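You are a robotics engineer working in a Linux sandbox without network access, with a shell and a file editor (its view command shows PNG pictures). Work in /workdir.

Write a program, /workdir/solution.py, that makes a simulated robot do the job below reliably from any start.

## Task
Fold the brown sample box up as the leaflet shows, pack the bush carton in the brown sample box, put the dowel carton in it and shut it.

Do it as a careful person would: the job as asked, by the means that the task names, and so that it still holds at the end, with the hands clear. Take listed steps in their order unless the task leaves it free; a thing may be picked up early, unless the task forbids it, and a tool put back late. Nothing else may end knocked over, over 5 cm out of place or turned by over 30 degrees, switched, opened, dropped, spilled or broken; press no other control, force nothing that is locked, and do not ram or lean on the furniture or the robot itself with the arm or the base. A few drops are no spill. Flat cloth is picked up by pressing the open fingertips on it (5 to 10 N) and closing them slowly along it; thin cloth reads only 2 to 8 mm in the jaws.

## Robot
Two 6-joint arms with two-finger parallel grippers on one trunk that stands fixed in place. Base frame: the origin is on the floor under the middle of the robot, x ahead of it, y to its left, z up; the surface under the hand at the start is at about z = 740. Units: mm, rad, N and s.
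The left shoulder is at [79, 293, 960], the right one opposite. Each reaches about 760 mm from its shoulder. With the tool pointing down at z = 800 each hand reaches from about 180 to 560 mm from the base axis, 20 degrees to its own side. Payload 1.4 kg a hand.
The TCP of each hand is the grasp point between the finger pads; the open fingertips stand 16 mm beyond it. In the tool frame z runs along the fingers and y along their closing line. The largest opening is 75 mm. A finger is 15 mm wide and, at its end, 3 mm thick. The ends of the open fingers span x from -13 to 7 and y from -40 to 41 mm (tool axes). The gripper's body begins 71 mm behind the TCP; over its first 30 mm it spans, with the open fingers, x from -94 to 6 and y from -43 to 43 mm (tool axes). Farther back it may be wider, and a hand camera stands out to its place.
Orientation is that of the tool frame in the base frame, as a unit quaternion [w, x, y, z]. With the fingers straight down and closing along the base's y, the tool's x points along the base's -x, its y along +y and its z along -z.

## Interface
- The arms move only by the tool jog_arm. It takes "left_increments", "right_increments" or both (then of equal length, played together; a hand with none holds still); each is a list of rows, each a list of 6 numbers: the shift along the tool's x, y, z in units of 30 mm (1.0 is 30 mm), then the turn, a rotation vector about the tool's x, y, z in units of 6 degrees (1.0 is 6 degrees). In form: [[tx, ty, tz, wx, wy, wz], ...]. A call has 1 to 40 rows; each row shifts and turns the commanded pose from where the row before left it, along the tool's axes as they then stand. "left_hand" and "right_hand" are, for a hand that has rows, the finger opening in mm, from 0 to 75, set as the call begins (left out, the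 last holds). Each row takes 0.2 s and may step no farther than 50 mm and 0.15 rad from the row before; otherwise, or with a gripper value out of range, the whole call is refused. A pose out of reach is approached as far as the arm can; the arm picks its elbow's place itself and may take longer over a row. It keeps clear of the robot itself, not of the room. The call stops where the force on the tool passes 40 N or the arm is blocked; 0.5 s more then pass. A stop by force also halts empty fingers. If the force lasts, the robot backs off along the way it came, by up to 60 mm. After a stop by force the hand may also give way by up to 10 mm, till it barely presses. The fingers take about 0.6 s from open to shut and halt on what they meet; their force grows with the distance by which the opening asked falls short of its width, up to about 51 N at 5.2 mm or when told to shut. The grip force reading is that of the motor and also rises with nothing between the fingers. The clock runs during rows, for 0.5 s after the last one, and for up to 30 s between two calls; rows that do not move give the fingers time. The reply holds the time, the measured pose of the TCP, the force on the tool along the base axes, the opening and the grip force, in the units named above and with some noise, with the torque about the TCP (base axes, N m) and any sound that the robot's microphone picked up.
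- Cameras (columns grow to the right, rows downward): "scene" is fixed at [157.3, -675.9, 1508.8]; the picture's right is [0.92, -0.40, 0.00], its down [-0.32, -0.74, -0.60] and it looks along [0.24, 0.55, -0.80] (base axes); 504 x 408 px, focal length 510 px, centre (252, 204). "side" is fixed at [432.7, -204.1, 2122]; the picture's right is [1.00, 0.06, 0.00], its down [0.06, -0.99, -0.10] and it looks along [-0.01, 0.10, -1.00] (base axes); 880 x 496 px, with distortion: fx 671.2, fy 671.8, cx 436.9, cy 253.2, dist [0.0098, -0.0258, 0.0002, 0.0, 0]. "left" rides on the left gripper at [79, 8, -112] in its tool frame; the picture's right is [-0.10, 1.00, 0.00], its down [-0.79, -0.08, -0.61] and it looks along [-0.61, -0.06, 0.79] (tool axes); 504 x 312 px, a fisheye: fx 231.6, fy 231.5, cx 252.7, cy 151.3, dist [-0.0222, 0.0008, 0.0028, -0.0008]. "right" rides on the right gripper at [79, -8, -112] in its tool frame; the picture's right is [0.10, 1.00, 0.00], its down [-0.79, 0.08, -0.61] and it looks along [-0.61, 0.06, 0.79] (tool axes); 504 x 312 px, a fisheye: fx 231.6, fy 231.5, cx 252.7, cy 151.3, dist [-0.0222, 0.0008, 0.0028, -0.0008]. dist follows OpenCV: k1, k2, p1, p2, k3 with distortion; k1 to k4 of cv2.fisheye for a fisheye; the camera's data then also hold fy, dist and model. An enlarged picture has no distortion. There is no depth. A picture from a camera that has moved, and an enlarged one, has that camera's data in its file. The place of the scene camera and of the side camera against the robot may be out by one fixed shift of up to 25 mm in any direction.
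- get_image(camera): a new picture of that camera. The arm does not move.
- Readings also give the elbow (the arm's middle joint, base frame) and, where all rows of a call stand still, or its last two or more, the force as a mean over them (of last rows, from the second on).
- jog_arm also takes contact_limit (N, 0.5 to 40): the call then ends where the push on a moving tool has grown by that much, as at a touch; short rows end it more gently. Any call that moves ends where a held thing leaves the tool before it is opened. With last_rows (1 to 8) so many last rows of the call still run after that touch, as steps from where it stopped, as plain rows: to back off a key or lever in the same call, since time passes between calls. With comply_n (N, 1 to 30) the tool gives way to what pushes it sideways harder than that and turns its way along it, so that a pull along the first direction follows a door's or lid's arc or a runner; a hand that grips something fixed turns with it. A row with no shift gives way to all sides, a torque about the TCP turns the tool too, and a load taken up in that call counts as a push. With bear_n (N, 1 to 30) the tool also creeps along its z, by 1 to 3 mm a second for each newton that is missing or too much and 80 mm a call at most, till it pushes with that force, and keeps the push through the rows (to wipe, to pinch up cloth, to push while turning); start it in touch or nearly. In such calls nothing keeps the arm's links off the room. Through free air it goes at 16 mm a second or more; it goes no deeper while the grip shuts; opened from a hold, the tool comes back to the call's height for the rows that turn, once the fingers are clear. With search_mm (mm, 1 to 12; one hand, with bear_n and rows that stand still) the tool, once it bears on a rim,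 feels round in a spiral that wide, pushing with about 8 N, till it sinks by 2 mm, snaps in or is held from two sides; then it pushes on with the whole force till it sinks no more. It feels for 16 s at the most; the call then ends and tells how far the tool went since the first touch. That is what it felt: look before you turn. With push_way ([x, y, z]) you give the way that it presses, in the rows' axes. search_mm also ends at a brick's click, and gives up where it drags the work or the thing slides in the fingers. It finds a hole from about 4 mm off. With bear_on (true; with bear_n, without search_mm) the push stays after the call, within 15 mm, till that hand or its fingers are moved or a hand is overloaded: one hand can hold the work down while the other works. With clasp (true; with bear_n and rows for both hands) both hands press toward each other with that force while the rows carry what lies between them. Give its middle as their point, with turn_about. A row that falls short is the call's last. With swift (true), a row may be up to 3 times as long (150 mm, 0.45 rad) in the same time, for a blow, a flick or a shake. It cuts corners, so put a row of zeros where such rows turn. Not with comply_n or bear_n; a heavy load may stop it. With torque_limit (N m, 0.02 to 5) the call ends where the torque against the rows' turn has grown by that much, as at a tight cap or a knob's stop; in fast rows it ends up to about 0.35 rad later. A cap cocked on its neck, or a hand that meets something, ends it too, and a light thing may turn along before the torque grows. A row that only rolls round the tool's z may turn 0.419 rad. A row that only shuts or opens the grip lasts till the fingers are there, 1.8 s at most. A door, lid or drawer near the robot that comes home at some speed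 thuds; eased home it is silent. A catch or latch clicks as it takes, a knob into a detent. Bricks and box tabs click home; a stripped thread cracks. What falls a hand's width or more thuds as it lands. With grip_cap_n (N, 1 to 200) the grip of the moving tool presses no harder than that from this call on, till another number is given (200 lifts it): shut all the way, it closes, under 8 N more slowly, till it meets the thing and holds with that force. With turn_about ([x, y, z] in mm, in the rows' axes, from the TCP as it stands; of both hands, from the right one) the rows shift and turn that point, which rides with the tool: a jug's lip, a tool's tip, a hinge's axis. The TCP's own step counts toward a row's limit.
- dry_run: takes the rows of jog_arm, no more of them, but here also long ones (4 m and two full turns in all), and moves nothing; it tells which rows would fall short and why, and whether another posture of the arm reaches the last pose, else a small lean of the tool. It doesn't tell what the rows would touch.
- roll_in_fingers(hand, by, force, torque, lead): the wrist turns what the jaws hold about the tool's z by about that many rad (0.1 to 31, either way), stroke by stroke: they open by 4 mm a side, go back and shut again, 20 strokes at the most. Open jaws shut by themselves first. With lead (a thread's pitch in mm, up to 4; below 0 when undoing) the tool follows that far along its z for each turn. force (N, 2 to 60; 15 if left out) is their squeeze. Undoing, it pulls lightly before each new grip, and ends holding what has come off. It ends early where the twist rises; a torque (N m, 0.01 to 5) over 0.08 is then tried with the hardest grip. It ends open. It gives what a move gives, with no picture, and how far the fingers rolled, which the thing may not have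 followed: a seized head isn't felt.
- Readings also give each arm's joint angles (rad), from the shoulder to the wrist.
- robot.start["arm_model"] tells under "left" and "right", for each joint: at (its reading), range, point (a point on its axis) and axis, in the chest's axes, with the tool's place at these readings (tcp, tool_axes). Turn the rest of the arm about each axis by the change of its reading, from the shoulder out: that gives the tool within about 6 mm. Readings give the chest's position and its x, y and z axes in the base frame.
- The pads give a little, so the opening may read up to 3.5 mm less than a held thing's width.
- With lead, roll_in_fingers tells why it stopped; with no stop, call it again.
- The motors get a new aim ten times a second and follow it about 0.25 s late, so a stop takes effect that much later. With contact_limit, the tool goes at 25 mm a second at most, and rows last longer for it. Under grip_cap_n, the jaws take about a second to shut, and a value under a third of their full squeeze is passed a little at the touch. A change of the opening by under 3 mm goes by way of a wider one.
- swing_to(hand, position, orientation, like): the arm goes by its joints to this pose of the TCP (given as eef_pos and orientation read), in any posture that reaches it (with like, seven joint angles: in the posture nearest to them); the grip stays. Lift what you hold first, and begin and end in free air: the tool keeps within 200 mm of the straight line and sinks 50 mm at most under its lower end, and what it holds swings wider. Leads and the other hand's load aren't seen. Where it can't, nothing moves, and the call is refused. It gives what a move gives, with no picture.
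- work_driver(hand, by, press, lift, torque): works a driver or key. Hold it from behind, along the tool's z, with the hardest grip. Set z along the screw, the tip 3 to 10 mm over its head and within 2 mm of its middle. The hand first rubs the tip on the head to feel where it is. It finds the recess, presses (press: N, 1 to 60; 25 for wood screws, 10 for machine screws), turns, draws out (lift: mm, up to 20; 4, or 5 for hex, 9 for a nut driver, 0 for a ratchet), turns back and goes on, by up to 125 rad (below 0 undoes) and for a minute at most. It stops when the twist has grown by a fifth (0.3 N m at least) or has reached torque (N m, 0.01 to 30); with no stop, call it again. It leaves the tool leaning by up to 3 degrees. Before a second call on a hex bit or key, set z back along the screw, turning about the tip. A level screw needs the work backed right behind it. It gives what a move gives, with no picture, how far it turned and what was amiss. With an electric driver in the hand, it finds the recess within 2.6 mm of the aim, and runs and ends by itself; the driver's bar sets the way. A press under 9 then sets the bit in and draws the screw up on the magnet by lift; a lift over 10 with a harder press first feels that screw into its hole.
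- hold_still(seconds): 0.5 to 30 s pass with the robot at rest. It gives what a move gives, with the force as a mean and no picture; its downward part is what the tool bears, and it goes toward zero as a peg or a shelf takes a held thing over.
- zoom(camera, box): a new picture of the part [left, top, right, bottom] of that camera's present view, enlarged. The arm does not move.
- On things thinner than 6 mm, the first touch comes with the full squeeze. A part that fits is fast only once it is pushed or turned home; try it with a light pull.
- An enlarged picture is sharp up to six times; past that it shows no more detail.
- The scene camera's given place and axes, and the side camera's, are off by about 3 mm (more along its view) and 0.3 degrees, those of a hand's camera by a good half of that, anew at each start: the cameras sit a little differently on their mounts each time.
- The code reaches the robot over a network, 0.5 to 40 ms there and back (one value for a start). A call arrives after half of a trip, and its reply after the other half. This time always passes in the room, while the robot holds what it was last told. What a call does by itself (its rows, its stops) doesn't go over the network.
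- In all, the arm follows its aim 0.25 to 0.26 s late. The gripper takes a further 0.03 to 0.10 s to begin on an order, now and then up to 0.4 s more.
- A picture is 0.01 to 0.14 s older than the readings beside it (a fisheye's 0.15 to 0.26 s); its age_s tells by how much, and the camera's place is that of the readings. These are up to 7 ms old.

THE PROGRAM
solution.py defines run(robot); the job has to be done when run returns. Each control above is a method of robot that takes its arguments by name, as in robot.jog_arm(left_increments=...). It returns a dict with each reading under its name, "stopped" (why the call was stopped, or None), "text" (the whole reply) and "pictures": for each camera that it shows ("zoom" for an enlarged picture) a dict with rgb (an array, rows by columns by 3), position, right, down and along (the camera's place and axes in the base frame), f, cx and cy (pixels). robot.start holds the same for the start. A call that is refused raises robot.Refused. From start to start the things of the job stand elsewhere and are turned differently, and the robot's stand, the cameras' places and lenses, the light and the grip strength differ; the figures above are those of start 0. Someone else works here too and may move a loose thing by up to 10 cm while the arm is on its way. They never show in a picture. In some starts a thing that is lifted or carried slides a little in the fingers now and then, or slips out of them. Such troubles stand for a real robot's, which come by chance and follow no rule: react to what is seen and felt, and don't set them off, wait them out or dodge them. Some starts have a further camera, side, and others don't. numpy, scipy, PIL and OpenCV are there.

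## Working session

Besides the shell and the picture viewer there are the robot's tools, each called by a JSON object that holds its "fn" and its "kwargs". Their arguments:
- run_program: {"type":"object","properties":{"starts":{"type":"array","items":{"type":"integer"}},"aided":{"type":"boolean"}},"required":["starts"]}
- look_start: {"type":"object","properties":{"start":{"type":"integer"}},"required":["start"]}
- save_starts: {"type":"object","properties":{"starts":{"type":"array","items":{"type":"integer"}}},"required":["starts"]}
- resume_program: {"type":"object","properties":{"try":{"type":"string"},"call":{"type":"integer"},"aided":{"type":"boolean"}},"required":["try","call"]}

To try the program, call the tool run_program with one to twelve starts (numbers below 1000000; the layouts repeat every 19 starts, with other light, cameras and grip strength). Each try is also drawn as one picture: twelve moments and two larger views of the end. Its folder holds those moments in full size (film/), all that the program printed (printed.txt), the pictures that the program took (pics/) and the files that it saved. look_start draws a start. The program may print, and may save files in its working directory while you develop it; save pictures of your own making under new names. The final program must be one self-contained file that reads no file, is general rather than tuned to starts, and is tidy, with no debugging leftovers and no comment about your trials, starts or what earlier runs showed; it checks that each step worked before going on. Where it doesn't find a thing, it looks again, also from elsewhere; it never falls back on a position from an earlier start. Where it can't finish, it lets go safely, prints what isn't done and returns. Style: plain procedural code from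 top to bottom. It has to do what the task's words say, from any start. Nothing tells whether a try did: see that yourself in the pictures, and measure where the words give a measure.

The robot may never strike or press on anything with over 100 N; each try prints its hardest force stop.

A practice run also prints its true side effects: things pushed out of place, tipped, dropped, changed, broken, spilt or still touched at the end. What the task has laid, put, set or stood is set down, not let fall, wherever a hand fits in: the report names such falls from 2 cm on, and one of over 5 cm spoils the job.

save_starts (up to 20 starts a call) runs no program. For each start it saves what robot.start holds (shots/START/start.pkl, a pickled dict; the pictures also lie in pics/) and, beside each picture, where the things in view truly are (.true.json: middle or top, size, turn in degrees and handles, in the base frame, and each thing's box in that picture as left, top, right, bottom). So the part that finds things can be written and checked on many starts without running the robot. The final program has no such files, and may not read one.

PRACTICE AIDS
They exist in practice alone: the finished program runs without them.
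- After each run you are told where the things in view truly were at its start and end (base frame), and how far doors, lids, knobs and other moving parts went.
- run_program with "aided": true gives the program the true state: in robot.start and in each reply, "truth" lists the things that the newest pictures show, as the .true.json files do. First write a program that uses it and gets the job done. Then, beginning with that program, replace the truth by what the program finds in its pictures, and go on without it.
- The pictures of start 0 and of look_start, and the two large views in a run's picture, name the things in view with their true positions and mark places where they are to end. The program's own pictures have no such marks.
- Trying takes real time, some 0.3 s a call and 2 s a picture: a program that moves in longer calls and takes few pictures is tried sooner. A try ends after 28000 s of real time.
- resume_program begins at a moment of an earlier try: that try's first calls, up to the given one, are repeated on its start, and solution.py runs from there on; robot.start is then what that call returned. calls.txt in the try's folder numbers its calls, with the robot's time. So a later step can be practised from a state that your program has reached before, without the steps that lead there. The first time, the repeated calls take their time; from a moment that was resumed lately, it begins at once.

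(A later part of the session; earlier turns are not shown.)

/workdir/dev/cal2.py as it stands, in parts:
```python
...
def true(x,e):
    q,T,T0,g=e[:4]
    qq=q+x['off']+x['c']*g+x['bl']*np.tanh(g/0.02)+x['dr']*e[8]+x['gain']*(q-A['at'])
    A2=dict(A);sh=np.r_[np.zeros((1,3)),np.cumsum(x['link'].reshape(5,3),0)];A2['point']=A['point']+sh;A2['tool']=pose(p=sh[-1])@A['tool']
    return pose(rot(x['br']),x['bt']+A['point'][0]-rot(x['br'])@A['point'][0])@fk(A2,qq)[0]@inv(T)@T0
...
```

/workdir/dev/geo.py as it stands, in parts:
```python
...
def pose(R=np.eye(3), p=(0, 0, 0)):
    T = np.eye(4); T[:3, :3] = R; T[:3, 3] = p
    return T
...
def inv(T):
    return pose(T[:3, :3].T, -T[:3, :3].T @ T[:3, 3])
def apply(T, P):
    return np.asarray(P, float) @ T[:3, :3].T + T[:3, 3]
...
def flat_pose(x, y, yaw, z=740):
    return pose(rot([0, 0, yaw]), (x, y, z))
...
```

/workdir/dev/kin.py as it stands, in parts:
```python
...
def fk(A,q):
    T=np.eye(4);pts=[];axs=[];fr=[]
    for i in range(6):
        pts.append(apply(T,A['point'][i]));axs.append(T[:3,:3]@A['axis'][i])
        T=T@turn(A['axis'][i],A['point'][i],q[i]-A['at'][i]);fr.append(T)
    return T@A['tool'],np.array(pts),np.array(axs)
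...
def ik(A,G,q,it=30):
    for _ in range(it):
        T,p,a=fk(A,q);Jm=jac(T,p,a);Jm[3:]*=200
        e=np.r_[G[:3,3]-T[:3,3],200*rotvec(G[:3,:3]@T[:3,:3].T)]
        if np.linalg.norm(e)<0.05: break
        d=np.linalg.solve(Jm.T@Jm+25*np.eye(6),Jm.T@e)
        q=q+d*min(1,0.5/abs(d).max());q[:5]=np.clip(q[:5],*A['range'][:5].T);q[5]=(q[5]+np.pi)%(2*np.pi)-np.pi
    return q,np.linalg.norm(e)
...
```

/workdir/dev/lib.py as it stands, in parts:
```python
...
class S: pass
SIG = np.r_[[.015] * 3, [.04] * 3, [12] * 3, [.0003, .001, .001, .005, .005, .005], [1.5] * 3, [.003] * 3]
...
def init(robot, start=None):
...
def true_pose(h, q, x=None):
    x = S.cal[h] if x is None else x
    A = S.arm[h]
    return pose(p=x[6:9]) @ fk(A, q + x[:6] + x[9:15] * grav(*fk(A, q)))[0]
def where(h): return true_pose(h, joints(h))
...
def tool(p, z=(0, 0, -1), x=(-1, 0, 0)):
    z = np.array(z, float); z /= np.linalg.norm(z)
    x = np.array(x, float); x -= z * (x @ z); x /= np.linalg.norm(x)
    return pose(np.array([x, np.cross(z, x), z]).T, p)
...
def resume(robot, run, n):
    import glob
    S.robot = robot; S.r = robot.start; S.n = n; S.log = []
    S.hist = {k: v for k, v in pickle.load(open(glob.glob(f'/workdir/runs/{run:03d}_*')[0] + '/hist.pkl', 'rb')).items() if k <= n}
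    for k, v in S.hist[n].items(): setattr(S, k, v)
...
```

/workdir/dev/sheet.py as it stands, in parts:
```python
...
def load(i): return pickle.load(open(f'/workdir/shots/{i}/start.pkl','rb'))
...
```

```bash
cd /workdir; for r in 038 039 042 044 045 050 053 055 056 060 061; do echo "=== $r"; cat runs/${r}_*/solution.py | cut -c1-220; done; python3 -c "
import numpy as np
print(np.load('dev/true_poses.npy').round(2))"
```

```text
=== 038
import sys; sys.path.insert(0,'/workdir/dev')
from ops import *
def run(robot):
  try:
    resume(robot,37,150)
    h='left';S.var['n']='inner'
    top,pitch,along,s=pick_pass(h,'inner',(0,20,-20,50,-50),53.7)
    for k in range(3):
        B,ang=box()
        if ang['inner']+ang['top']>20: break
        crease_pass(h,crease(B,'inner',along,ang),53.7,s,0,top,pitch=pitch)
    B,ang=box();C=crease(B,'front')
    move(left=jaw(C,s,0,-35,0,140,70),grip={h:0})
    D=crease(B,'back')
    k=choose('right',lambda s:[jaw(D,s,0,-30,0,-50,2,14)],[(1,),(-1,)])[0]
    move(right=jaw(D,k,0,-30,0,-50,90),grip={'right':0})
    move(right=[jaw(D,k,0,-30,0,-50,8),jaw(D,k,0,-30,0,-50,2,14)],step=20)
    def P(s,pitch,*v): return jaw(C,s,pitch,*v)
    up=[(-35,0,135,6),(-35,0,95,6),(-35,0,80,35),(-25,0,50,70),(-10,0,10,85),(0,0,-25,80),(0,0,-35,68)]
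    s,pitch=choose(h,lambda *v:[P(*v,*p) for p in up]+[P(*v,0,48,-33,15)],[(s,p) for p in (0,15,-15) for s in (1,-1)])
    for p in up:
        move(left=P(s,pitch,*p),step=12);rep(str(p))
    move(left=P(s,pitch,0,48,-35,68),grip={h:48},step=8);rep('open')
    look('over',apply(B,(0,-70,40)),260)
    for p in ((0,48,-35,55),(0,48,-36,40),(0,38,-30,28),(0,26,-20,20),(0,16,-12,18),(0,8,-8,18)):
        move(left=P(s,pitch,*p),grip={h:p[1]},step=6,still=1);rep(str(p))
    move(left=P(s,pitch,0,10,-8.5,18),grip={h:0},still=4);rep('shut')
    move(left=P(s,pitch,0,10,-8.5,18),grip={h:30},still=2);rep('open')
    move(left=P(s,pitch,0,10,-8.5,100));rep('up')
    unhold('right')
    move(**PARK)
    look('end',box()[0][:3,3],300)
  finally: save()
=== 039
import sys; sys.path.insert(0,'/workdir/dev')
from ops import *
def run(robot):
  try:
    resume(robot,37,128)
    move(right=PARK['right'])
    A=carton('bush carton');shift_carton('left',A,flat_pose(480,290,0))
    h='left';S.var['n']='inner'
    top,pitch,along,s=pick_pass(h,'inner',(0,25,-25),53.7)
    for k in range(3):
        B,ang=box()
        if ang['inner']+ang['top']>20: break
        crease_pass(h,crease(B,'inner',along,ang),53.7,s,0,top,pitch=pitch)
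    hold('right',apply(box()[0],(0,220,2)),12,25)
    ear('left','fear+');ear('left','fear-')
    unhold('right')
    B,ang=box();C=crease(B,'front')
    move(left=jaw(C,s,0,-35,0,140,70),grip={h:0})
    D=crease(B,'back')
    k=choose('right',lambda s:[jaw(D,s,0,-30,0,-50,2,14)],[(1,),(-1,)])[0]
    move(right=jaw(D,k,0,-30,0,-50,90),grip={'right':0})
    move(right=[jaw(D,k,0,-30,0,-50,8),jaw(D,k,0,-30,0,-50,2,14)],step=20)
    def P(s,pitch,*v): return jaw(C,s,pitch,*v)
    up=[(-35,0,135,6),(-35,0,95,6),(-35,0,80,35),(-25,0,50,70),(-10,0,10,85),(0,0,-25,80),(0,0,-35,68)]
    s,pitch=choose(h,lambda *v:[P(*v,*p) for p in up]+[P(*v,0,48,-33,15)],[(s,p) for p in (0,15,-15) for s in (1,-1)])
    for p in up:
        move(left=P(s,pitch,*p),step=12);rep(str(p))
    move(left=P(s,pitch,0,48,-35,68),grip={h:48},step=8);rep('open')
    look('over',apply(B,(0,-70,40)),260)
    for p in ((0,48,-35,55),(0,48,-36,40),(0,38,-30,28),(0,26,-20,20),(0,16,-12,18),(0,8,-8,18)):
        move(left=P(s,pitch,*p),grip={h:p[1]},step=6,still=1);rep(str(p))
    move(left=P(s,pitch,0,10,-8.5,18),grip={h:0},still=4);rep('shut')
    move(left=P(s,pitch,0,10,-8.5,18),grip={h:30},still=2);rep('open')
    move(left=P(s,pitch,0,10,-8.5,100));rep('up')
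    unhold('right')
    move(**PARK)
    look('end',box()[0][:3,3],300)
  finally: save()
=== 042
import sys; sys.path.insert(0,'/workdir/dev')
from ops import *
def run(robot):
  try:
    resume(robot,41,204)
    h='left';s=1;pitch=0
    B,ang=box();C=crease(B,'front')
    def P(*v): return jaw(C,s,pitch,*v)
    def say(t): rep(str(t)+str(apply(inv(C)@where(h),(0,-s*S.r['left_width']/2,16))[::2].round())+f" F{np.linalg.norm(S.r['left_force']):.0f} G{S.r['left_gripper_force']:.0f}")
    for w in (34,28,24):
        move(left=P(0,w,-w+3,12,3),grip={h:w},step=6,still=3);say(w)
        move(left=P(0,10,-8.5,12,3),grip={h:0},step=6,still=4);say('shut')
        wait(2);say('wait')
    look('f',apply(B,(40,-70,35)),170)
    move(left=P(0,10,-8.5,14),grip={h:30},still=2);say('open')
    move(left=P(0,10,-8.5,100));rep('up')
    look('end',apply(B,(40,-70,35)),250)
  finally: save()
=== 044
import sys; sys.path.insert(0,'/workdir/dev')
from ops import *
def run(robot):
  try:
    resume(robot,39,178)
    front_roll('left','right')
    move(left=PARK['left'],right=tool((200,-560,960),x=(-1,1.5,0)))
    look('end',apply(box()[0],(0,-30,35)),280)
  finally: save()
=== 045
import sys; sys.path.insert(0,'/workdir/dev')
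from ops import *
def run(robot):
  try:
    resume(robot,39,178)
    front_roll('left','right')
    move(left=PARK['left'],right=tool((200,-560,960),x=(-1,1.5,0)))
    look('end',apply(box()[0],(0,-30,35)),280)
  finally: save()
=== 050
import sys; sys.path.insert(0,'/workdir/dev')
from ops import *
def run(robot):
  try:
    resume(robot,49,330)
    h='right'
    flatten(h,'flap',(0,20,-20),46.7,178)
    wait(5);rep('later')
  finally: save()
=== 053
import sys; sys.path.insert(0,'/workdir/dev')
from ops import *
def run(robot):
  try:
    resume(robot,52,350)
    h='right';o='left'
    let_go(o);B,ang=box();D=B@at(rot([0,0,-np.pi/2])@rolled(-40,1),(0,-75,57))
    move(left=raised(D,30),grip={o:0});move(left=push((0,0,-12),D),step=10);rep('top')
    ear(h,'bear+',154,side=89);ear(h,'bear-',154,side=89)
    unhold(o)
    transit(h,stick(box()[0],335,90,45)[0],0)
    grab_front(o);raise_lid(h,o);look('under')
    push_lid(h,[(t,0) for t in (25,35,45)],45,u=125);rep('45')
    push_lid(h,[(t,0) for t in (55,65,75)],45);rep('75')
    push_lid(h,[(85,0),(90,5)],40);rep('90');look('up')
    wait(6)
    push_lid(h,[(90,12),(90,20)],35);rep('lid20')
    wait(3);look('20')
    B,ang=box()
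    def P(r,w,y,z): return B@at(rot([0,0,-np.pi/2])@rolled(-r,1)@rot([0,np.radians(10),0]),(0,y,z),(0,w/2,16))
    move(left=P(0,30,-78,32),grip={o:30},opts=FREE,still=1);rep('open')
    move(left=[P(20,30,-78,48),P(40,30,-78,50)],astep=.08);rep('rolled');look('stop')
    for l,p in ((35,25),(50,15),(62,5)):
        push_lid(h,[(90,l)],p);rep(f'lid{l}')
    look('62')
  finally: save()
=== 055
import sys; sys.path.insert(0,'/workdir/dev')
from ops import *
def run(robot):
  try:
    resume(robot,46,202)
    move(left=raised(S.goal['left'],60));unhold('right')
    h='right';o='left'
    B,ang=box();D=B@at(rot([0,0,-np.pi/2])@rolled(-40,1),(0,-75,57))
    move(left=raised(D,30),grip={o:0});move(left=push((0,0,-14),D),step=10);rep('top')
    ear(h,'bear+',156,side=89);ear(h,'bear-',154,side=89)
    unhold(o);move(left=PARK['left'])
    crease_it(h,'flap',(0,35,-35),46.7,23,(60,55))
    crease_it(h,'wing-',(-220,-205,-235),47.2,80,(65,60,55))
    crease_it(h,'wing+',(220,205,235),47.2,80,(65,60,55))
    grab_front(o)
    sweep_flap(h)
    raise_lid(h,o)
    push_lid(h,[(t,0) for t in (25,35,45)],45,u=125);rep('45')
    push_lid(h,[(t,0) for t in (55,65,75)],45);rep('75')
    push_lid(h,[(85,0),(90,5)],40);rep('90')
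    push_lid(h,[(90,12),(90,18)],35);rep('lid18');look('18')
  finally: save()
=== 056
import sys; sys.path.insert(0,'/workdir/dev')
from ops import *
def run(robot):
  try:
    resume(robot,55,313)
    h='right';o='left'
    V=[(42,p,a,s) for p in (0,15,25,-15) for a,s in ((30,1),(-30,-1))]
    lift_pass(h,'flap',None,46.7,variants=V)
    if box()[1]['flap']<24: lift_pass(h,'flap',None,46.7,variants=V)
    grab_front(o)
    transit(h,stick(box()[0],335,90,45)[0],0)
    raise_lid(h,o)
    push_lid(h,[(t,0) for t in (25,35,45)],45,u=125);rep('45')
    push_lid(h,[(t,0) for t in (55,65,75)],45);rep('75')
    push_lid(h,[(85,0),(90,5)],40);rep('90')
    push_lid(h,[(90,12)],35);rep('lid12');look('12')
    B,ang=box()
    move(left=fork(B,0,30,-78,32),grip={o:30},opts=FREE,still=1);rep('open')
    move(left=[fork(B,20,30,-78,48),fork(B,50,30,-78,50)],astep=.08);rep('rolled')
    for l,p in ((25,35),(40,30),(55,25)):
        push_lid(h,[(90,l)],p,u=100);rep(f'lid{l}')
    look('55')
  finally: save()
=== 060
import sys; sys.path.insert(0,'/workdir/dev')
from ops import *
def run(robot):
  try:
    resume(robot,56,335)
    h='right';o='left'
    V=[(40,p,a,s) for p in (0,15,25,-15) for a,s in ((30,1),(-30,-1))]
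    bend_pass(h,'flap',V,46.7,92)
    lid_up(h,o)
    tuck(h,o)
  finally: save()
=== 061
import sys; sys.path.insert(0,'/workdir/dev')
from ops import *
def run(robot):
  try:
    resume(robot,60,382)
    h='right';o='left';B=S.var['B']
    def say(t):
        B1,a=box();p=apply(inv(B1)@where(o),(0,-W(o)/2,16))[1:]
        rep(f'{t} U{p.round()} F{felt(o).round()}')
    S.var['biasleft']=0;S.goal[o]=where(o);S.push[o]=push(felt(o),where(o),(0,22,16))[1]
    for r,y,z,F in ((20,-26,81,(0,2,-3)),(12,-30,75,(0,1,-4)),(5,-34,68,(0,0,-5)),(0,-38,62,(0,0,-6)),(-5,-40,58,(0,0,-10))):
        move(left=fork(B,r,45,y,z,F,-1),step=6,astep=.06);say(r)
    wait(5);say('wait')
    unhold(h);say('right off')
    move(left=fork(B,-5,45,-40,59,(0,0,-2),-1));say('light')
    move(left=fork(B,-5,45,-40,66,(0,0,0),-1),step=3);say('66')
    move(left=fork(B,-5,45,-40,140,(0,0,0),-1),step=10);say('off')
    wait(10);say('10s');wait(20);say('30s')
    look('end',B[:3,3])
  finally: save()
[[ 3.8918e+02 -1.4422e+02 -3.0600e+00]
 [ 4.4315e+02 -3.3778e+02  2.8600e+00]
 [ 2.9353e+02 -1.6500e+02 -2.7500e+00]
 [ 3.5153e+02 -1.3481e+02  2.9200e+00]
 [ 4.2404e+02 -2.1946e+02 -3.1000e+00]
 [ 3.6264e+02 -1.8768e+02  2.7800e+00]
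 [ 4.5232e+02 -5.9390e+01  2.6600e+00]
 [ 3.7423e+02 -3.1234e+02 -2.9100e+00]
 [ 3.5569e+02 -6.3370e+01 -2.8500e+00]
 [ 3.1888e+02 -7.4380e+01  2.7600e+00]
 [ 4.7202e+02 -4.0380e+01 -3.0900e+00]
 [ 4.0310e+02 -2.8274e+02 -2.9300e+00]
 [ 4.4325e+02 -1.4194e+02 -2.8400e+00]
 [ 3.6036e+02 -1.7418e+02  2.8400e+00]
 [ 4.1104e+02 -9.2190e+01 -2.8200e+00]
 [ 4.2478e+02 -1.8224e+02 -2.1000e-01]
 [ 3.3519e+02 -2.1075e+02  2.7500e+00]
 [ 3.4574e+02 -1.5150e+02 -2.7200e+00]
 [ 3.1031e+02 -2.2240e+02  3.0500e+00]]
```

View /workdir/start0/pics/000_side.png

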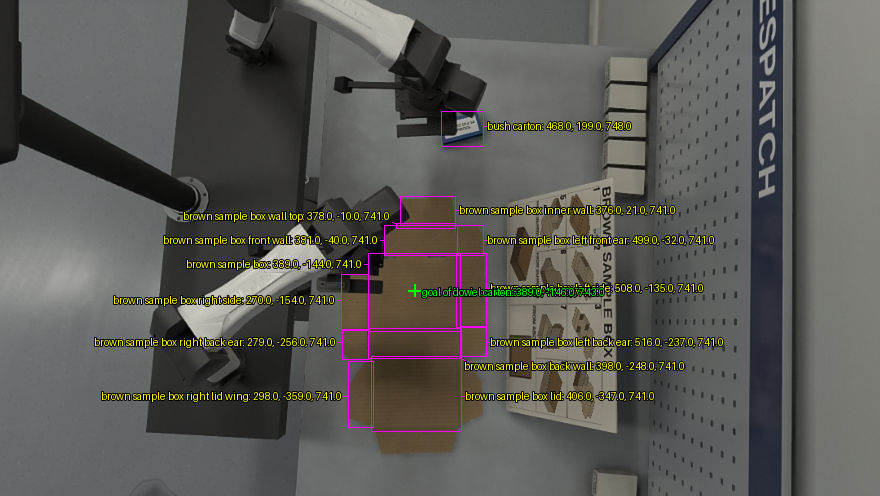

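```bash
cd /workdir; ls runs/061_start0 runs/061_start0/pics runs/061_start0/film | head -60; cat runs/060_start0/printed.txt | cut -c1-200 | tail -50; cat runs/061_start0/printed.txt | cut -c1-200 | tail -20
```

```text
runs/061_start0:
calls.txt
film
film.png
hist.pkl
log.pkl
pics
printed.txt
solution.py

runs/061_start0/film:
00_759s.png
01_759s.png
02_799s.png
03_799s.png
04_799s.png
05_830s.png
06_830s.png
07_879s.png
08_879s.png
09_879s.png
10_879s.png
11_879s.png

runs/061_start0/pics:
450_scene.json
450_scene.png
464_zoom.json
464_zoom.png
choose right ((29, 'body'), (40, 0, -30, -1))
337 down in [-23.4   0.5] out [51.1  1.4] roll 0.7 w 74.5 G 0.2 F 17 th 31.5
338 grip in [-22.9   0.9] out [42.5  1.1] roll 0.2 w 65.4 G 0.0 F 16 th 31.5
339 grip in [-22.7   0.8] out [41.3  1.3] roll 0.5 w 64.0 G 8.5 F 16 th 32.4
340 roll in [-20.8   1. ] out [37.5  8.6] roll 7.4 w 58.8 G 0.2 F 18 th 43.9
341 roll in [-20.1   1.6] out [33.9 15.1] roll 14.1 w 55.6 G 0.1 F 18 th 53.3
342 roll in [-19.9   2. ] out [28.9 20.8] roll 21.0 w 52.3 G 0.1 F 14 th 62.5
343 roll in [-19.6   1.9] out [23.5 24.7] roll 27.8 w 48.8 G 0.1 F 15 th 70.4
344 roll in [-18.7   2.5] out [18.6 28. ] roll 34.4 w 45.2 G 0.0 F 14 th 77.1
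345 roll in [-12.7   2.7] out [17.8 31. ] roll 42.8 w 41.6 G 0.0 F 15 th 69.4
346 wait in [-12.8   2.8] out [17.7 31.1] roll 42.8 w 41.6 G 0.0 F 15 th 69.3
348 let go [401.9 -16.9] 172.4 bear+:87 flap:38 w 0.0 74.6
choose left ((114, 'joint3'), (-10,))
351 grabbed [401.9 -17.1] 172.4 inner:100 w 9.1 74.6
353 tilted [402.2 -15.4] 172.4 z756.0 tilt11 back:-2 w 9.1 0.0
355 under [402.6 -15. ] 172.3 top:80 back:8 lid:7 flap:44 w 9.1 0.0
359 lid12 [402.6 -12.8] 172.1 bear+:90 bear-:90 inner:101 back:90 lid:10 flap:38 w 9.0 0.0
361 rolled [408.  -16.2] 171.1 z747.0 tilt4 top:78 lid:6 w 30.2 0.0
364 lid55 [413. -13.] 173.8 lid:52 wing-:87 w 30.2 0.0
365 away L[-132.  169.] F[0. 0. 1.] R[  7. 108.] [414.2 -11. ] 173.7 lid:54 w 30.0 0.0
367 on flap L[-70. 131.] F[ 0. -1. -2.] R[  7. 107.] [414.2 -11. ] 173.7 lid:55 flap:44 w 45.0 0.0
371 stop L[-71. 131.] F[-0. -1. -2.] R[86. -3.] [414.2 -11. ] 173.7  w 45.0 0.0
372 58,45.6 [-70. 128.] L[-71. 128.] F[-0. -1. -2.] R[82. -3.] [414.2 -15.6] 173.9 lid:56 flap:45 w 45.1 0.0
373 59,70 [-67. 116.] L[-66. 118.] F[-0. -3. -3.] R[80. -3.] [414. -17.] 173.8 lid:58 flap:63 w 45.2 0.0
374 60,82 [-64. 109.] L[-61. 110.] F[-0. -5. -3.] R[80. -3.] [414. -17.] 173.8 flap:82 w 45.2 0.0
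375 61,94 [-61. 104.] L[-54. 105.] F[-1. -5. -3.] R[80. -3.] [414. -17.] 173.8 flap:100 w 45.2 0.0
376 62,105 [-57. 100.] L[-47.  99.] F[-1. -4. -2.] R[80. -3.] [414. -17.] 173.8 lid:54 flap:112 w 45.2 0.0
377 64,105 [-58.  95.] L[-49.  98.] F[-1. -3. -2.] R[80. -3.] [414. -17.] 173.8  w 45.2 0.0
378 67,105 [-60.  88.] L[-53.  93.] F[-0. -2. -2.] R[80. -3.] [414. -17.] 173.8 lid:58 flap:110 w 45.4 0.0
379 70,105 [-62.  81.] L[-57.  84.] F[-0. -2. -2.] R[80. -3.] [414. -17.] 173.8 lid:63 flap:106 w 45.2 0.0
380 73,105 [-63.  74.] L[-60.  76.] F[-0. -2. -3.] R[80. -3.] [414. -17.] 173.8 lid:67 flap:104 w 45.4 0.0
381 76,103 [-64.  66.] L[-65.  68.] F[-0. -1. -3.] R[80. -3.] [414. -17.] 173.8 lid:73 flap:99 w 45.4 0.0
382 in picture
383 20 U[-23.  82.] F[-0. -1. -3.] [414.2 -17. ] 173.7 back:89 lid:76 flap:97 w 45.1 0.0
384 12 U[-27.  69.] F[-0.  1. -2.] [414.2 -17. ] 173.7 lid:83 wing+:88 wing-:88 flap:95 w 45.1 0.0
385 5 U[-29.  60.] F[ 0.  1. -2.] [414.2 -11.8] 173.9 lid:87 flap:92 w 45.1 0.0
386 0 U[-30.  56.] F[ 0.  1. -4.] [414.4 -11.6] 173.9 lid:90 flap:90 w 45.1 0.0
387 -5 U[-30.  51.] F[ 0.  2. -8.] [414.4 -11.6] 173.9 lid:92 flap:88 w 45.0 0.0
388 wait U[-30.  51.] F[ 0.  2. -8.] [414.4 -11.6] 173.9  w 45.0 0.0
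389 right off U[-30.  51.] F[ 0.  2. -8.] [414.4 -11.6] 173.9  w 45.0 0.0
390 light U[-32.  53.] F[0. 1. 0.] [414.2 -11.2] 173.9  w 45.0 0.0
391 66 U[-34.  60.] F[1. 0. 2.] [414.2 -11.2] 173.9  w 45.0 0.0
392 off U[-33. 140.] F[0. 0. 0.] [414.2 -11.2] 173.9  w 45.0 0.0
393 10s U[-33. 140.] F[0. 0. 0.] [414.2 -11.2] 173.9  w 45.0 0.0
394 30s U[-33. 140.] F[0. 0. 0.] [414.2 -11.2] 173.9  w 45.0 0.0
395 end picture
```

```bash
cd /workdir; cat runs/055_start0/printed.txt | cut -c1-170 | head -120
```

```text
206 top [395. -18.] 173.1 side+:89 side-:89 fear+:90? fear-:90? bear+:81 bear-:82 front:90 top:81 inner:98 w 0.0 0.0
choose right ((25, 'other'), (-1, 0))
210 bear+ [389.6 -11.8] 176.7 bear+:148 w 0.0 4.2
214 off [387.7  -9.4] 177.7 bear+:88 w 0.0 20.0
choose right ((-15, 'other'), (1, 10))
218 bear- [392.2  -7.4] 176.0 bear-:150 w 0.0 4.2
222 off [392.1  -6.8] 176.2 bear-:89 w 0.0 20.0
choose right ((64, 'body'), (55, 0, 0, -1))
226 both in [0.2 1.8] out [54.8 -1. ] roll -2.9 w 54.7 G 0.0 F 14 th 0.2
227 grip in [5.9 1.3] out [51.1 -0.7] roll -2.6 w 45.2 G 2.6 F 12 th 0.0
228 grip in [7.  1.3] out [49.9 -0.5] roll -2.5 w 42.9 G 8.0 F 13 th 0.0
229 four in [6.4 1.1] out [49.2  3.8] roll 3.7 w 42.9 G 8.3 F 15 th 5.8
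230 lifted in [7.4 2.1] out [47.6  9.2] roll 10.1 w 40.8 G 14.5 F 14 th 12.5
231 lifted in [6.2 3.4] out [44.1 17.9] roll 20.8 w 40.6 G 13.8 F 15 th 23.2
232 lifted in [5.7 4.9] out [38.7 28.7] roll 35.8 w 40.6 G 14.1 F 10 th 38.3
233 lifted in [4.5 4.6] out [26.4 34.8] roll 54.1 w 37.3 G 0.0 F 10 th 16.3
236 let go [394.  -21.5] 174.7 flap:16 w 0.0 70.2
choose right ((62, 'body'), (55, 0, 0, -1))
238 both in [-0.   1.7] out [52.9 -1.4] roll -3.3 w 53.0 G 0.1 F 16 th 16.1
   [239] ['stopped in row 2 (right hand): the held thing left the tool; the commanded pose is now the measured one']
STOP 239 stopped in row 2 (right hand): the held thing left the tool; the commanded pose is now the measured one
239 grip in [6.2 4.9] out [49.2  2.8] roll -2.8 w 43.0 G 0.1 F 1 th 15.8
240 grip in [8.1 1.8] out [48.  -0.4] roll -3.1 w 40.0 G 0.6 F 14 th 12.3
241 grip in [8.6 1.9] out [47.6 -0.2] roll -3.1 w 39.1 G 14.5 F 15 th 12.5
242 four in [8.5 2.5] out [47.5  5.1] roll 3.9 w 39.1 G 15.0 F 18 th 19.2
243 lifted in [9.3 4.5] out [45.7 11.7] roll 11.1 w 37.1 G 20.0 F 15 th 27.4
244 lifted in [7.4 5.7] out [41.7 19.3] roll 21.7 w 36.9 G 20.0 F 16 th 38.3
245 lifted in [5.7 7.5] out [35.4 29.4] roll 36.4 w 36.9 G 19.5 F 15 th 53.2
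246 lifted in [4.  9.1] out [25.  38.3] roll 54.3 w 36.0 G 14.8 F 12 th 71.7
249 let go [394.1 -23.8] 175.0 flap:40 w 0.0 69.9
choose right ((21, 'body'), (55, 0, -220, 1))
251 both in [-4.7  0.3] out [49.7 -3.7] roll -4.1 w 54.6 G 0.1 F 13 th 0.3
252 grip in [ 2.6 -0.7] out [48.6 -3.5] roll -3.5 w 46.1 G 2.7 F 13 th 0.1
253 grip in [ 3.2 -0.8] out [46.4 -3.5] roll -3.7 w 43.3 G 5.0 F 14 th 0.1
254 four in [ 2.3 -0.4] out [45.5  2.5] roll 3.8 w 43.3 G 6.2 F 15 th 7.5
255 lifted in [2.1 0.1] out [42.8  7.5] roll 10.3 w 41.3 G 15.1 F 17 th 14.3
256 lifted in [0.9 0.5] out [39.4 15.4] roll 21.1 w 41.2 G 14.5 F 15 th 25.1
257 lifted in [0.8 1.8] out [34.  26.2] roll 36.3 w 41.2 G 14.7 F 13 th 39.8
258 lifted in [4.4 2.1] out [26.3 33.6] roll 55.3 w 38.4 G 0.1 F 9 th 22.2
261 let go [396.4 -23.1] 175.0 wing-:22 flap:31 w 0.0 70.3
choose right ((23, 'body'), (55, 0, -220, 1))
263 both in [-6.1  0.6] out [44.8 -3.6] roll -4.7 w 51.1 G 0.1 F 15 th 22.2
   [264] ['stopped in row 2 (right hand): the held thing left the tool; the commanded pose is now the measured one']
STOP 264 stopped in row 2 (right hand): the held thing left the tool; the commanded pose is now the measured one
264 grip in [1.5 3.6] out [45.6  0.6] roll -3.8 w 44.2 G 2.4 F 5 th 23.1
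265 grip in [ 3.6 -0. ] out [42.8 -2.8] roll -4.0 w 39.3 G 3.6 F 14 th 23.4
266 four in [ 3. -0.] out [42.2  2.5] roll 3.7 w 39.3 G 3.2 F 16 th 30.8
267 lifted in [1.1 0.4] out [39.1  7.3] roll 10.3 w 38.7 G 19.4 F 17 th 37.9
268 lifted in [-0.4  0.7] out [35.6 14.6] roll 21.1 w 38.6 G 18.5 F 16 th 49.1
269 lifted in [-0.6  0.8] out [30.7 23.5] roll 36.0 w 38.6 G 18.9 F 17 th 63.9
270 lifted in [4.  1.8] out [23.7 30.2] roll 55.2 w 34.6 G 0.2 F 12 th 40.6
273 let go [403.3 -23.7] 174.7 wing-:41 w 0.0 69.5
choose right ((20, 'body'), (65, -15, -220, -1))
276 pinch in [-17.5  11.1] out [10.7 10.7] roll -0.8 w 28.2 G 1.6 F 6 th 47.3
277 over in [-18.2   6.8] out [-15.8  11.8] roll 64.7 w 5.6 G 18.9 F 24 th 147.5
281 let go [401.1 -21.2] 174.4 wing-:87 w 0.0 45.1
choose right ((9, 'body'), (55, 0, 220, 1))
283 both in [1.1 2.2] out [55.9 -0.8] roll -3.1 w 54.9 G 0.0 F 21 th 0.3
284 grip in [3.9 2.3] out [49.7 -0.3] roll -3.3 w 45.9 G 4.6 F 18 th 0.3
285 four in [4.  1.8] out [49.5  4.7] roll 3.6 w 45.6 G 2.8 F 18 th 7.2
286 lifted in [4.2 1.9] out [47.8 10. ] roll 10.5 w 44.3 G 13.8 F 17 th 14.1
287 lifted in [3.4 2.1] out [44.3 18. ] roll 21.2 w 43.9 G 11.6 F 14 th 24.8
288 lifted in [2.1 2.5] out [37.3 28.3] roll 36.2 w 43.6 G 10.0 F 12 th 39.9
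   [289] ['the right forearm leant on something, up to 5 N']
289 lifted in [2. 3.] out [26.4 36.4] roll 53.9 w 41.3 G 0.2 F 8 th 21.9
   [291] ['the right forearm leant on something, up to 5 N']
292 let go [400.2 -22. ] 173.7 wing+:22 wing-:85 w 0.0 70.2
choose right ((10, 'joint3'), (55, -15, 235, 1))
294 both in [-2.3  4.2] out [49.6  1. ] roll -3.6 w 52.0 G 0.0 F 19 th 21.9
   [295] ['stopped in row 2 (right hand): the held thing left the tool; the commanded pose is now the measured one']
STOP 295 stopped in row 2 (right hand): the held thing left the tool; the commanded pose is now the measured one
295 grip in [0.  9.1] out [42.1  5.7] roll -4.6 w 42.2 G 0.1 F 1 th 22.0
296 grip in [3.2 5.2] out [41.8  2. ] roll -4.8 w 38.7 G 2.4 F 12 th 20.9
297 grip in [3.5 5.2] out [41.8  2. ] roll -4.8 w 38.4 G 13.6 F 12 th 20.9
298 four in [2.8 5.3] out [41.2  7.3] roll 3.0 w 38.4 G 12.7 F 14 th 28.7
299 lifted in [2.9 6.8] out [38.4 13. ] roll 9.9 w 36.0 G 19.9 F 16 th 37.0
300 lifted in [1.1 7.6] out [34.6 20.3] roll 20.7 w 35.8 G 18.4 F 17 th 48.2
301 lifted in [-1.1  7.7] out [27.6 28.4] roll 35.8 w 35.4 G 17.1 F 14 th 63.5
302 lifted in [-3.8  8.2] out [16.9 36. ] roll 53.4 w 34.7 G 13.6 F 12 th 81.7
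305 let go [399.4 -23. ] 172.9 wing+:46 w 0.0 69.5
choose right ((7, 'joint3'), (60, -15, 220, -1))
308 pinch in [-5.1 14. ] out [18.  14.6] roll 1.3 w 23.1 G 2.4 F 3 th 52.9
   [309] ['the right forearm leant on something, up to 13 N', 'stopped in row 14 (right hand): the arm was blocked; the commanded pose is now the measured one']
STOP 309 stopped in row 14 (right hand): the arm was blocked; the commanded pose is now the measured one
309 over in [-18.1  11. ] out [-16.7  13.3] roll 59.6 w 2.6 G 17.3 F 1 th 148.2
313 let go [400.2 -26.2] 172.9 wing+:87 flap:12 w 0.0 44.5
choose left ((112, 'joint3'), (-10,))
316 grabbed [400.  -26.9] 172.9 inner:99 w 9.0 44.5
318 swept [403.8 -15.2] 173.5 flap:34 w 9.1 0.0
319 wait [403.8 -15. ] 173.6  w 9.1 0.0
320 let go [403.  -18.4] 173.4 flap:21 w 9.0 0.0
321 tilted [399.1 -22.9] 172.4 z756.0 tilt11 top:80 inner:101 back:-2 w 9.0 0.0
323 under [401.6 -17.2] 172.8 back:9 lid:9 flap:32 w 9.0 0.0
324 45 [400.4 -20. ] 172.3 back:32 lid:14 flap:21 w 9.0 0.0
325 75 [400.4 -20. ] 172.3 back:65 lid:11 w 9.0 0.0
326 90 [400.2 -20. ] 172.5 bear+:89 back:85 lid:10 w 9.0 0.0
327 lid18 [400.2 -20. ] 172.5 back:90 lid:15 w 9.0 0.0
328 18 picture
```

```bash
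cd /workdir/dev
python3 - <<'E'
import json,glob,pickle,numpy as np
from lib import *
P=np.load('true_poses.npy')
for i in range(19):
    T={}
    for f in glob.glob(f'/workdir/shots/{i}/pics/*.true.json'):
        d=json.load(open(f))
        for e in (d if isinstance(d,list) else d.get('things',d)):
            if isinstance(e,dict) and 'carton' in e['name'] and 'goal' not in e['name']: T[e['name'][:4]]=e
    s=pickle.load(open(f'/workdir/shots/{i}/start.pkl','rb'))
    print(i,P[i,:2].round(),round(np.degrees(P[i,2])%360),[(k,[round(v) for v in e['centre']],round(e['yaw']),round(np.hypot(e['centre'][0]-60,e['centre'][1]-300))) for k,e in sorted(T.items())],np.round(s['chest position']))
s=pickle.load(open('/workdir/shots/0/start.pkl','rb'))
class R: start=s
init(R)
S.cal=pickle.load(open('cal_0.pkl','rb'))
for h in H:
    print(h,(S.cal[h]*np.where(SIG<1,57.3,1)).round(1)); print(S.arm[h]['range'].round(2).tolist())
    sg=1 if h=='left' else -1
    for p in ((357,165,951),(255,98,1019),(300,300,800),(400,150,780),(350,0,760),(450,300,760),(250,250,760)):
        G=tool((p[0],sg*p[1],p[2]));q,e=ik(S.arm[h],G,S.q[h]);print(p,(true_pose(h,q)[:3,3]-G[:3,3]).round(1))
print({k:(v if k!='rgb' else v.shape) for k,v in s['pictures']['left'].items()})
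print([k for k in s])
E
```

```text
0 [ 389. -144.] 185 [('bush', [468, 199, 748], 18, 420), ('dowe', [366, 298, 748], -1, 306)] [ -0.   0. 960.]
1 [ 443. -338.] 164 [('bush', [623, 146, 748], -106, 584), ('dowe', [435, 76, 748], -172, 437)] [ -0.   0. 960.]
2 [ 294. -165.] 203 [('bush', [613, 251, 748], -139, 555), ('dowe', [513, 175, 748], 87, 470)] [ -0.   0. 960.]
3 [ 352. -135.] 167 [('bush', [612, 173, 748], -75, 566), ('dowe', [439, 100, 748], -34, 429)] [  0.  -0. 960.]
4 [ 424. -219.] 183 [('bush', [618, 111, 748], 9, 589), ('dowe', [452, 284, 748], -49, 392)] [ -0.  -0. 960.]
5 [ 363. -188.] 159 [('bush', [588, 42, 748], -2, 588), ('dowe', [428, -23, 751], -98, 490)] [  0.  -0. 960.]
6 [452. -59.] 153 [('bush', [542, 210, 748], 35, 490), ('dowe', [517, 302, 748], -172, 457)] [  0.  -0. 960.]
7 [ 374. -312.] 193 [('bush', [687, 46, 748], 159, 676), ('dowe', [431, 225, 748], 137, 379)] [  0.  -0. 960.]
8 [356. -63.] 197 [('bush', [461, 337, 748], 80, 403), ('dowe', [468, 195, 748], -1, 421)] [  0.  -0. 960.]
9 [319. -74.] 158 [('bush', [435, 225, 748], -29, 382), ('dowe', [587, 306, 748], -99, 527)] [ -0.   0. 960.]
10 [472. -40.] 183 [('bush', [472, 281, 748], -159, 412), ('dowe', [574, 402, 748], -167, 524)] [ -0.  -0. 960.]
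11 [ 403. -283.] 192 [('bush', [516, 273, 748], 172, 457), ('dowe', [452, 110, 748], 70, 436)] [ -0.   0. 960.]
12 [ 443. -142.] 197 [('bush', [572, 167, 748], 171, 529), ('dowe', [322, 197, 748], -34, 282)] [  0.   0. 960.]
13 [ 360. -174.] 163 [('bush', [451, 91, 748], 111, 443), ('dowe', [587, 146, 748], -130, 549)] [  0.  -0. 960.]
14 [411. -92.] 198 [('bush', [638, 313, 748], -8, 578), ('dowe', [485, 258, 748], 49, 427)] [ -0.  -0. 960.]
15 [ 425. -182.] 348 [('bush', [401, 164, 748], 53, 367), ('dowe', [608, 138, 748], -26, 571)] [ -0.  -0. 960.]
16 [ 335. -211.] 158 [('bush', [443, 118, 748], -102, 424), ('dowe', [605, 48, 748], 36, 600)] [ -0.  -0. 960.]
17 [ 346. -152.] 204 [('bush', [570, 213, 748], -19, 517), ('dowe', [610, 92, 748], -178, 588)] [ -0.  -0. 960.]
18 [ 310. -222.] 174 [('bush', [609, 148, 748], -31, 570), ('dowe', [449, 108, 748], 160, 434)] [ -0.  -0. 960.]
left [  0.   -0.6   0.7   0.8   1.3   5.6   1.4   2.2 -11.   -0.   -0.1   0.    0.3   0.   -0.   -2.2   0.5   0.8  -0.1  -0.1  -0. ]
[[-2.58, 3.02], [-1.54, 2.06], [0.03, 3.05], [-1.54, 1.54], [0.03, 3.11], [-2.06, 2.06]]
(357, 165, 951) [-3.7  3.9 -8.2]
(255, 98, 1019) [-1.8  5.5 -9.9]
(300, 300, 800) [-5.   1.5 -8.6]
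(400, 150, 780) [-2.   3.1 -6.1]
(350, 0, 760) [ 0.6  3.5 -5.4]
(450, 300, 760) [-3.1  1.5 -5. ]
(250, 250, 760) [-3.9  2.8 -9.1]
right [ 0.3 -1.1 -0.4  4.1  1.9 -1.1 13.6  3.7 -4.7 -0.   0.1  0.   0.5  0.3  0.  -0.9 -0.5 -0.9 -0.1 -0.   0. ]
[[-2.58, 3.02], [-1.54, 2.06], [0.03, 3.05], [-1.54, 1.54], [0.03, 3.11], [-2.06, 2.06]]
(357, 165, 951) [ 0.3 -6.6  1.4]
(255, 98, 1019) [  3.5 -11.2   0.9]
(300, 300, 800) [ 0.3 -1.5  1.8]
(400, 150, 780) [ 1.4 -5.9  0.4]
(350, 0, 760) [ 4.7 -9.9 -1.1]
(450, 300, 760) [-1.1 -0.8  0.8]
(250, 250, 760) [ 2.4 -4.2  1. ]
{'position': array([ 279. ,  174.3, 1063.6]), 'right': array([ 0.1017,  0.9948, -0.0065]), 'down': array([ 0.7897, -0.0768,  0.6086]), 'along': array([ 0.605 , -0.067 , -0.7935]), 'f': 231.6, 'cx': 252.7, 'cy': 151.3, 'fy': 231.5, 'dist': array([-0.0222,  0.0008,  0.0028, -0.0008]), 'model': 'fisheye', 'age_s': 0.235, 'rgb': (312, 504, 3)}
['stopped', 'text', 'time_s', 'left_eef_pos', 'left_orientation', 'left_force', 'left_wrist_torque', 'left_width', 'left_gripper_force', 'left_joint angles', 'left_elbow', 'right_eef_pos', 'right_orientation', 'right_force', 'right_wrist_torque', 'right_width', 'right_gripper_force', 'right_joint angles', 'right_elbow', 'chest position', 'chest axes', 'pictures', 'arm_model']
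```

```bash
cd /workdir/dev; python3 - <<'E'
import glob,pickle,numpy as np
from lib import *
class R: start={}
for run,n,Bv in ((55,289,(400.2,-22,173.7)),(55,288,(400.2,-22,173.7)),(55,302,(399.4,-23,172.9)),(55,277,(401,-21,174.4)),(55,233,(394,-21,174.7))):
    resume(R,run,n);h='right';q=S.q[h];x=S.cal[h]
    B=flat_pose(Bv[0],Bv[1],np.radians(Bv[2]))
    T,p,a=fk(S.arm[h],q+x[:6]);p=p+x[6:9];T=pose(p=x[6:9])@T
    print(n,q.round(2));print(' J3..J6 in box',apply(inv(B),p[2:]).round().tolist(),'tcp',apply(inv(B),T[:3,3]).round(), 'J4 axis',(B[:3,:3].T@a[3]).round(2),'J5 axis',(B[:3,:3].T@a[4]).round(2))
print(S.arm['right']['point'].round(1),S.arm['right']['axis'].round(2),S.arm['right']['at'],S.arm['right']['tool'].round(2))
E
grep -rn "easel\|foot" /workdir/dev/*.py | head; ls /workdir/dev /workdir/dev/v
```

```text
289 [ 0.26  1.04  1.56  1.41  1.24 -1.34]
 J3..J6 in box [[66.0, 219.0, 352.0], [-104.0, 152.0, 178.0], [-71.0, 165.0, 102.0], [-20.0, 174.0, 113.0]] tcp [ 86. 219.  36.] J4 axis [ 0.37 -0.93 -0.  ] J5 axis [0.56 0.22 0.8 ]
288 [ 0.31  0.74  1.91  1.04  1.29 -1.22]
 J3..J6 in box [[116.0, 229.0, 412.0], [-42.0, 157.0, 229.0], [-34.0, 161.0, 146.0], [17.0, 175.0, 140.0]] tcp [ 94. 219.  34.] J4 axis [ 0.41 -0.91 -0.  ] J5 axis [0.75 0.34 0.56]
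302 [ 0.33  1.08  1.56  1.44  1.43 -1.3 ]
 J3..J6 in box [[64.0, 202.0, 344.0], [-94.0, 124.0, 164.0], [-59.0, 141.0, 90.0], [-12.0, 160.0, 102.0]] tcp [ 81. 238.  35.] J4 axis [ 0.44 -0.9   0.  ] J5 axis [0.51 0.25 0.83]
277 [ 0.54  0.92  2.52 -1.3   2.35 -1.17]
 J3..J6 in box [[116.0, 170.0, 377.0], [123.0, 176.0, 125.0], [56.0, 126.0, 115.0], [44.0, 149.0, 68.0]] tcp [-62. 224.  20.] J4 axis [ 0.6 -0.8 -0. ] J5 axis [ 0.46  0.35 -0.81]
233 [0.34 0.96 1.66 1.02 2.37 0.7 ]
 J3..J6 in box [[83.0, 205.0, 371.0], [-80.0, 127.0, 195.0], [-77.0, 128.0, 111.0], [-47.0, 172.0, 111.0]] tcp [ -5. 279.  35.] J4 axis [ 0.43 -0.9  -0.  ] J5 axis [0.78 0.37 0.51]
[[  60.  -300.   919.2]
 [  75.3 -287.1  960.1]
 [ 108.7 -258.7 1220.4]
 [ 298.8  -97.8 1260.3]
 [ 329.1  -72.2 1186.4]
 [ 299.1  -97.8 1151. ]] [[ 0.    0.    1.  ]
 [-0.65  0.76  0.  ]
 [-0.65  0.76  0.  ]
 [-0.65  0.76  0.  ]
 [-0.76 -0.65 -0.  ]
 [ 0.   -0.   -1.  ]] [0.70232 0.16685 1.48545 1.48685 1.57307 0.70058] [[  -1.    -0.     0.   255.5]
 [  -0.     1.    -0.   -97.9]
 [  -0.    -0.    -1.  1019.8]
 [   0.     0.     0.     1. ]]
/workdir/dev:
__pycache__
cal0.pkl
cal1.py
cal2.py
cal_0.pkl
coll.pkl
coll.py
fric.py
geo.py
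kin.py
lib.py
m.py
mock.py
ops.py
ortho0.py
reach.py
reach2.py
sheet.py
show.py
t_ear.py
true_poses.npy
v
vis0.py
viz.py

/workdir/dev/v:
a.png
all_scene.png
all_side.png
b.png
ortho.png
```

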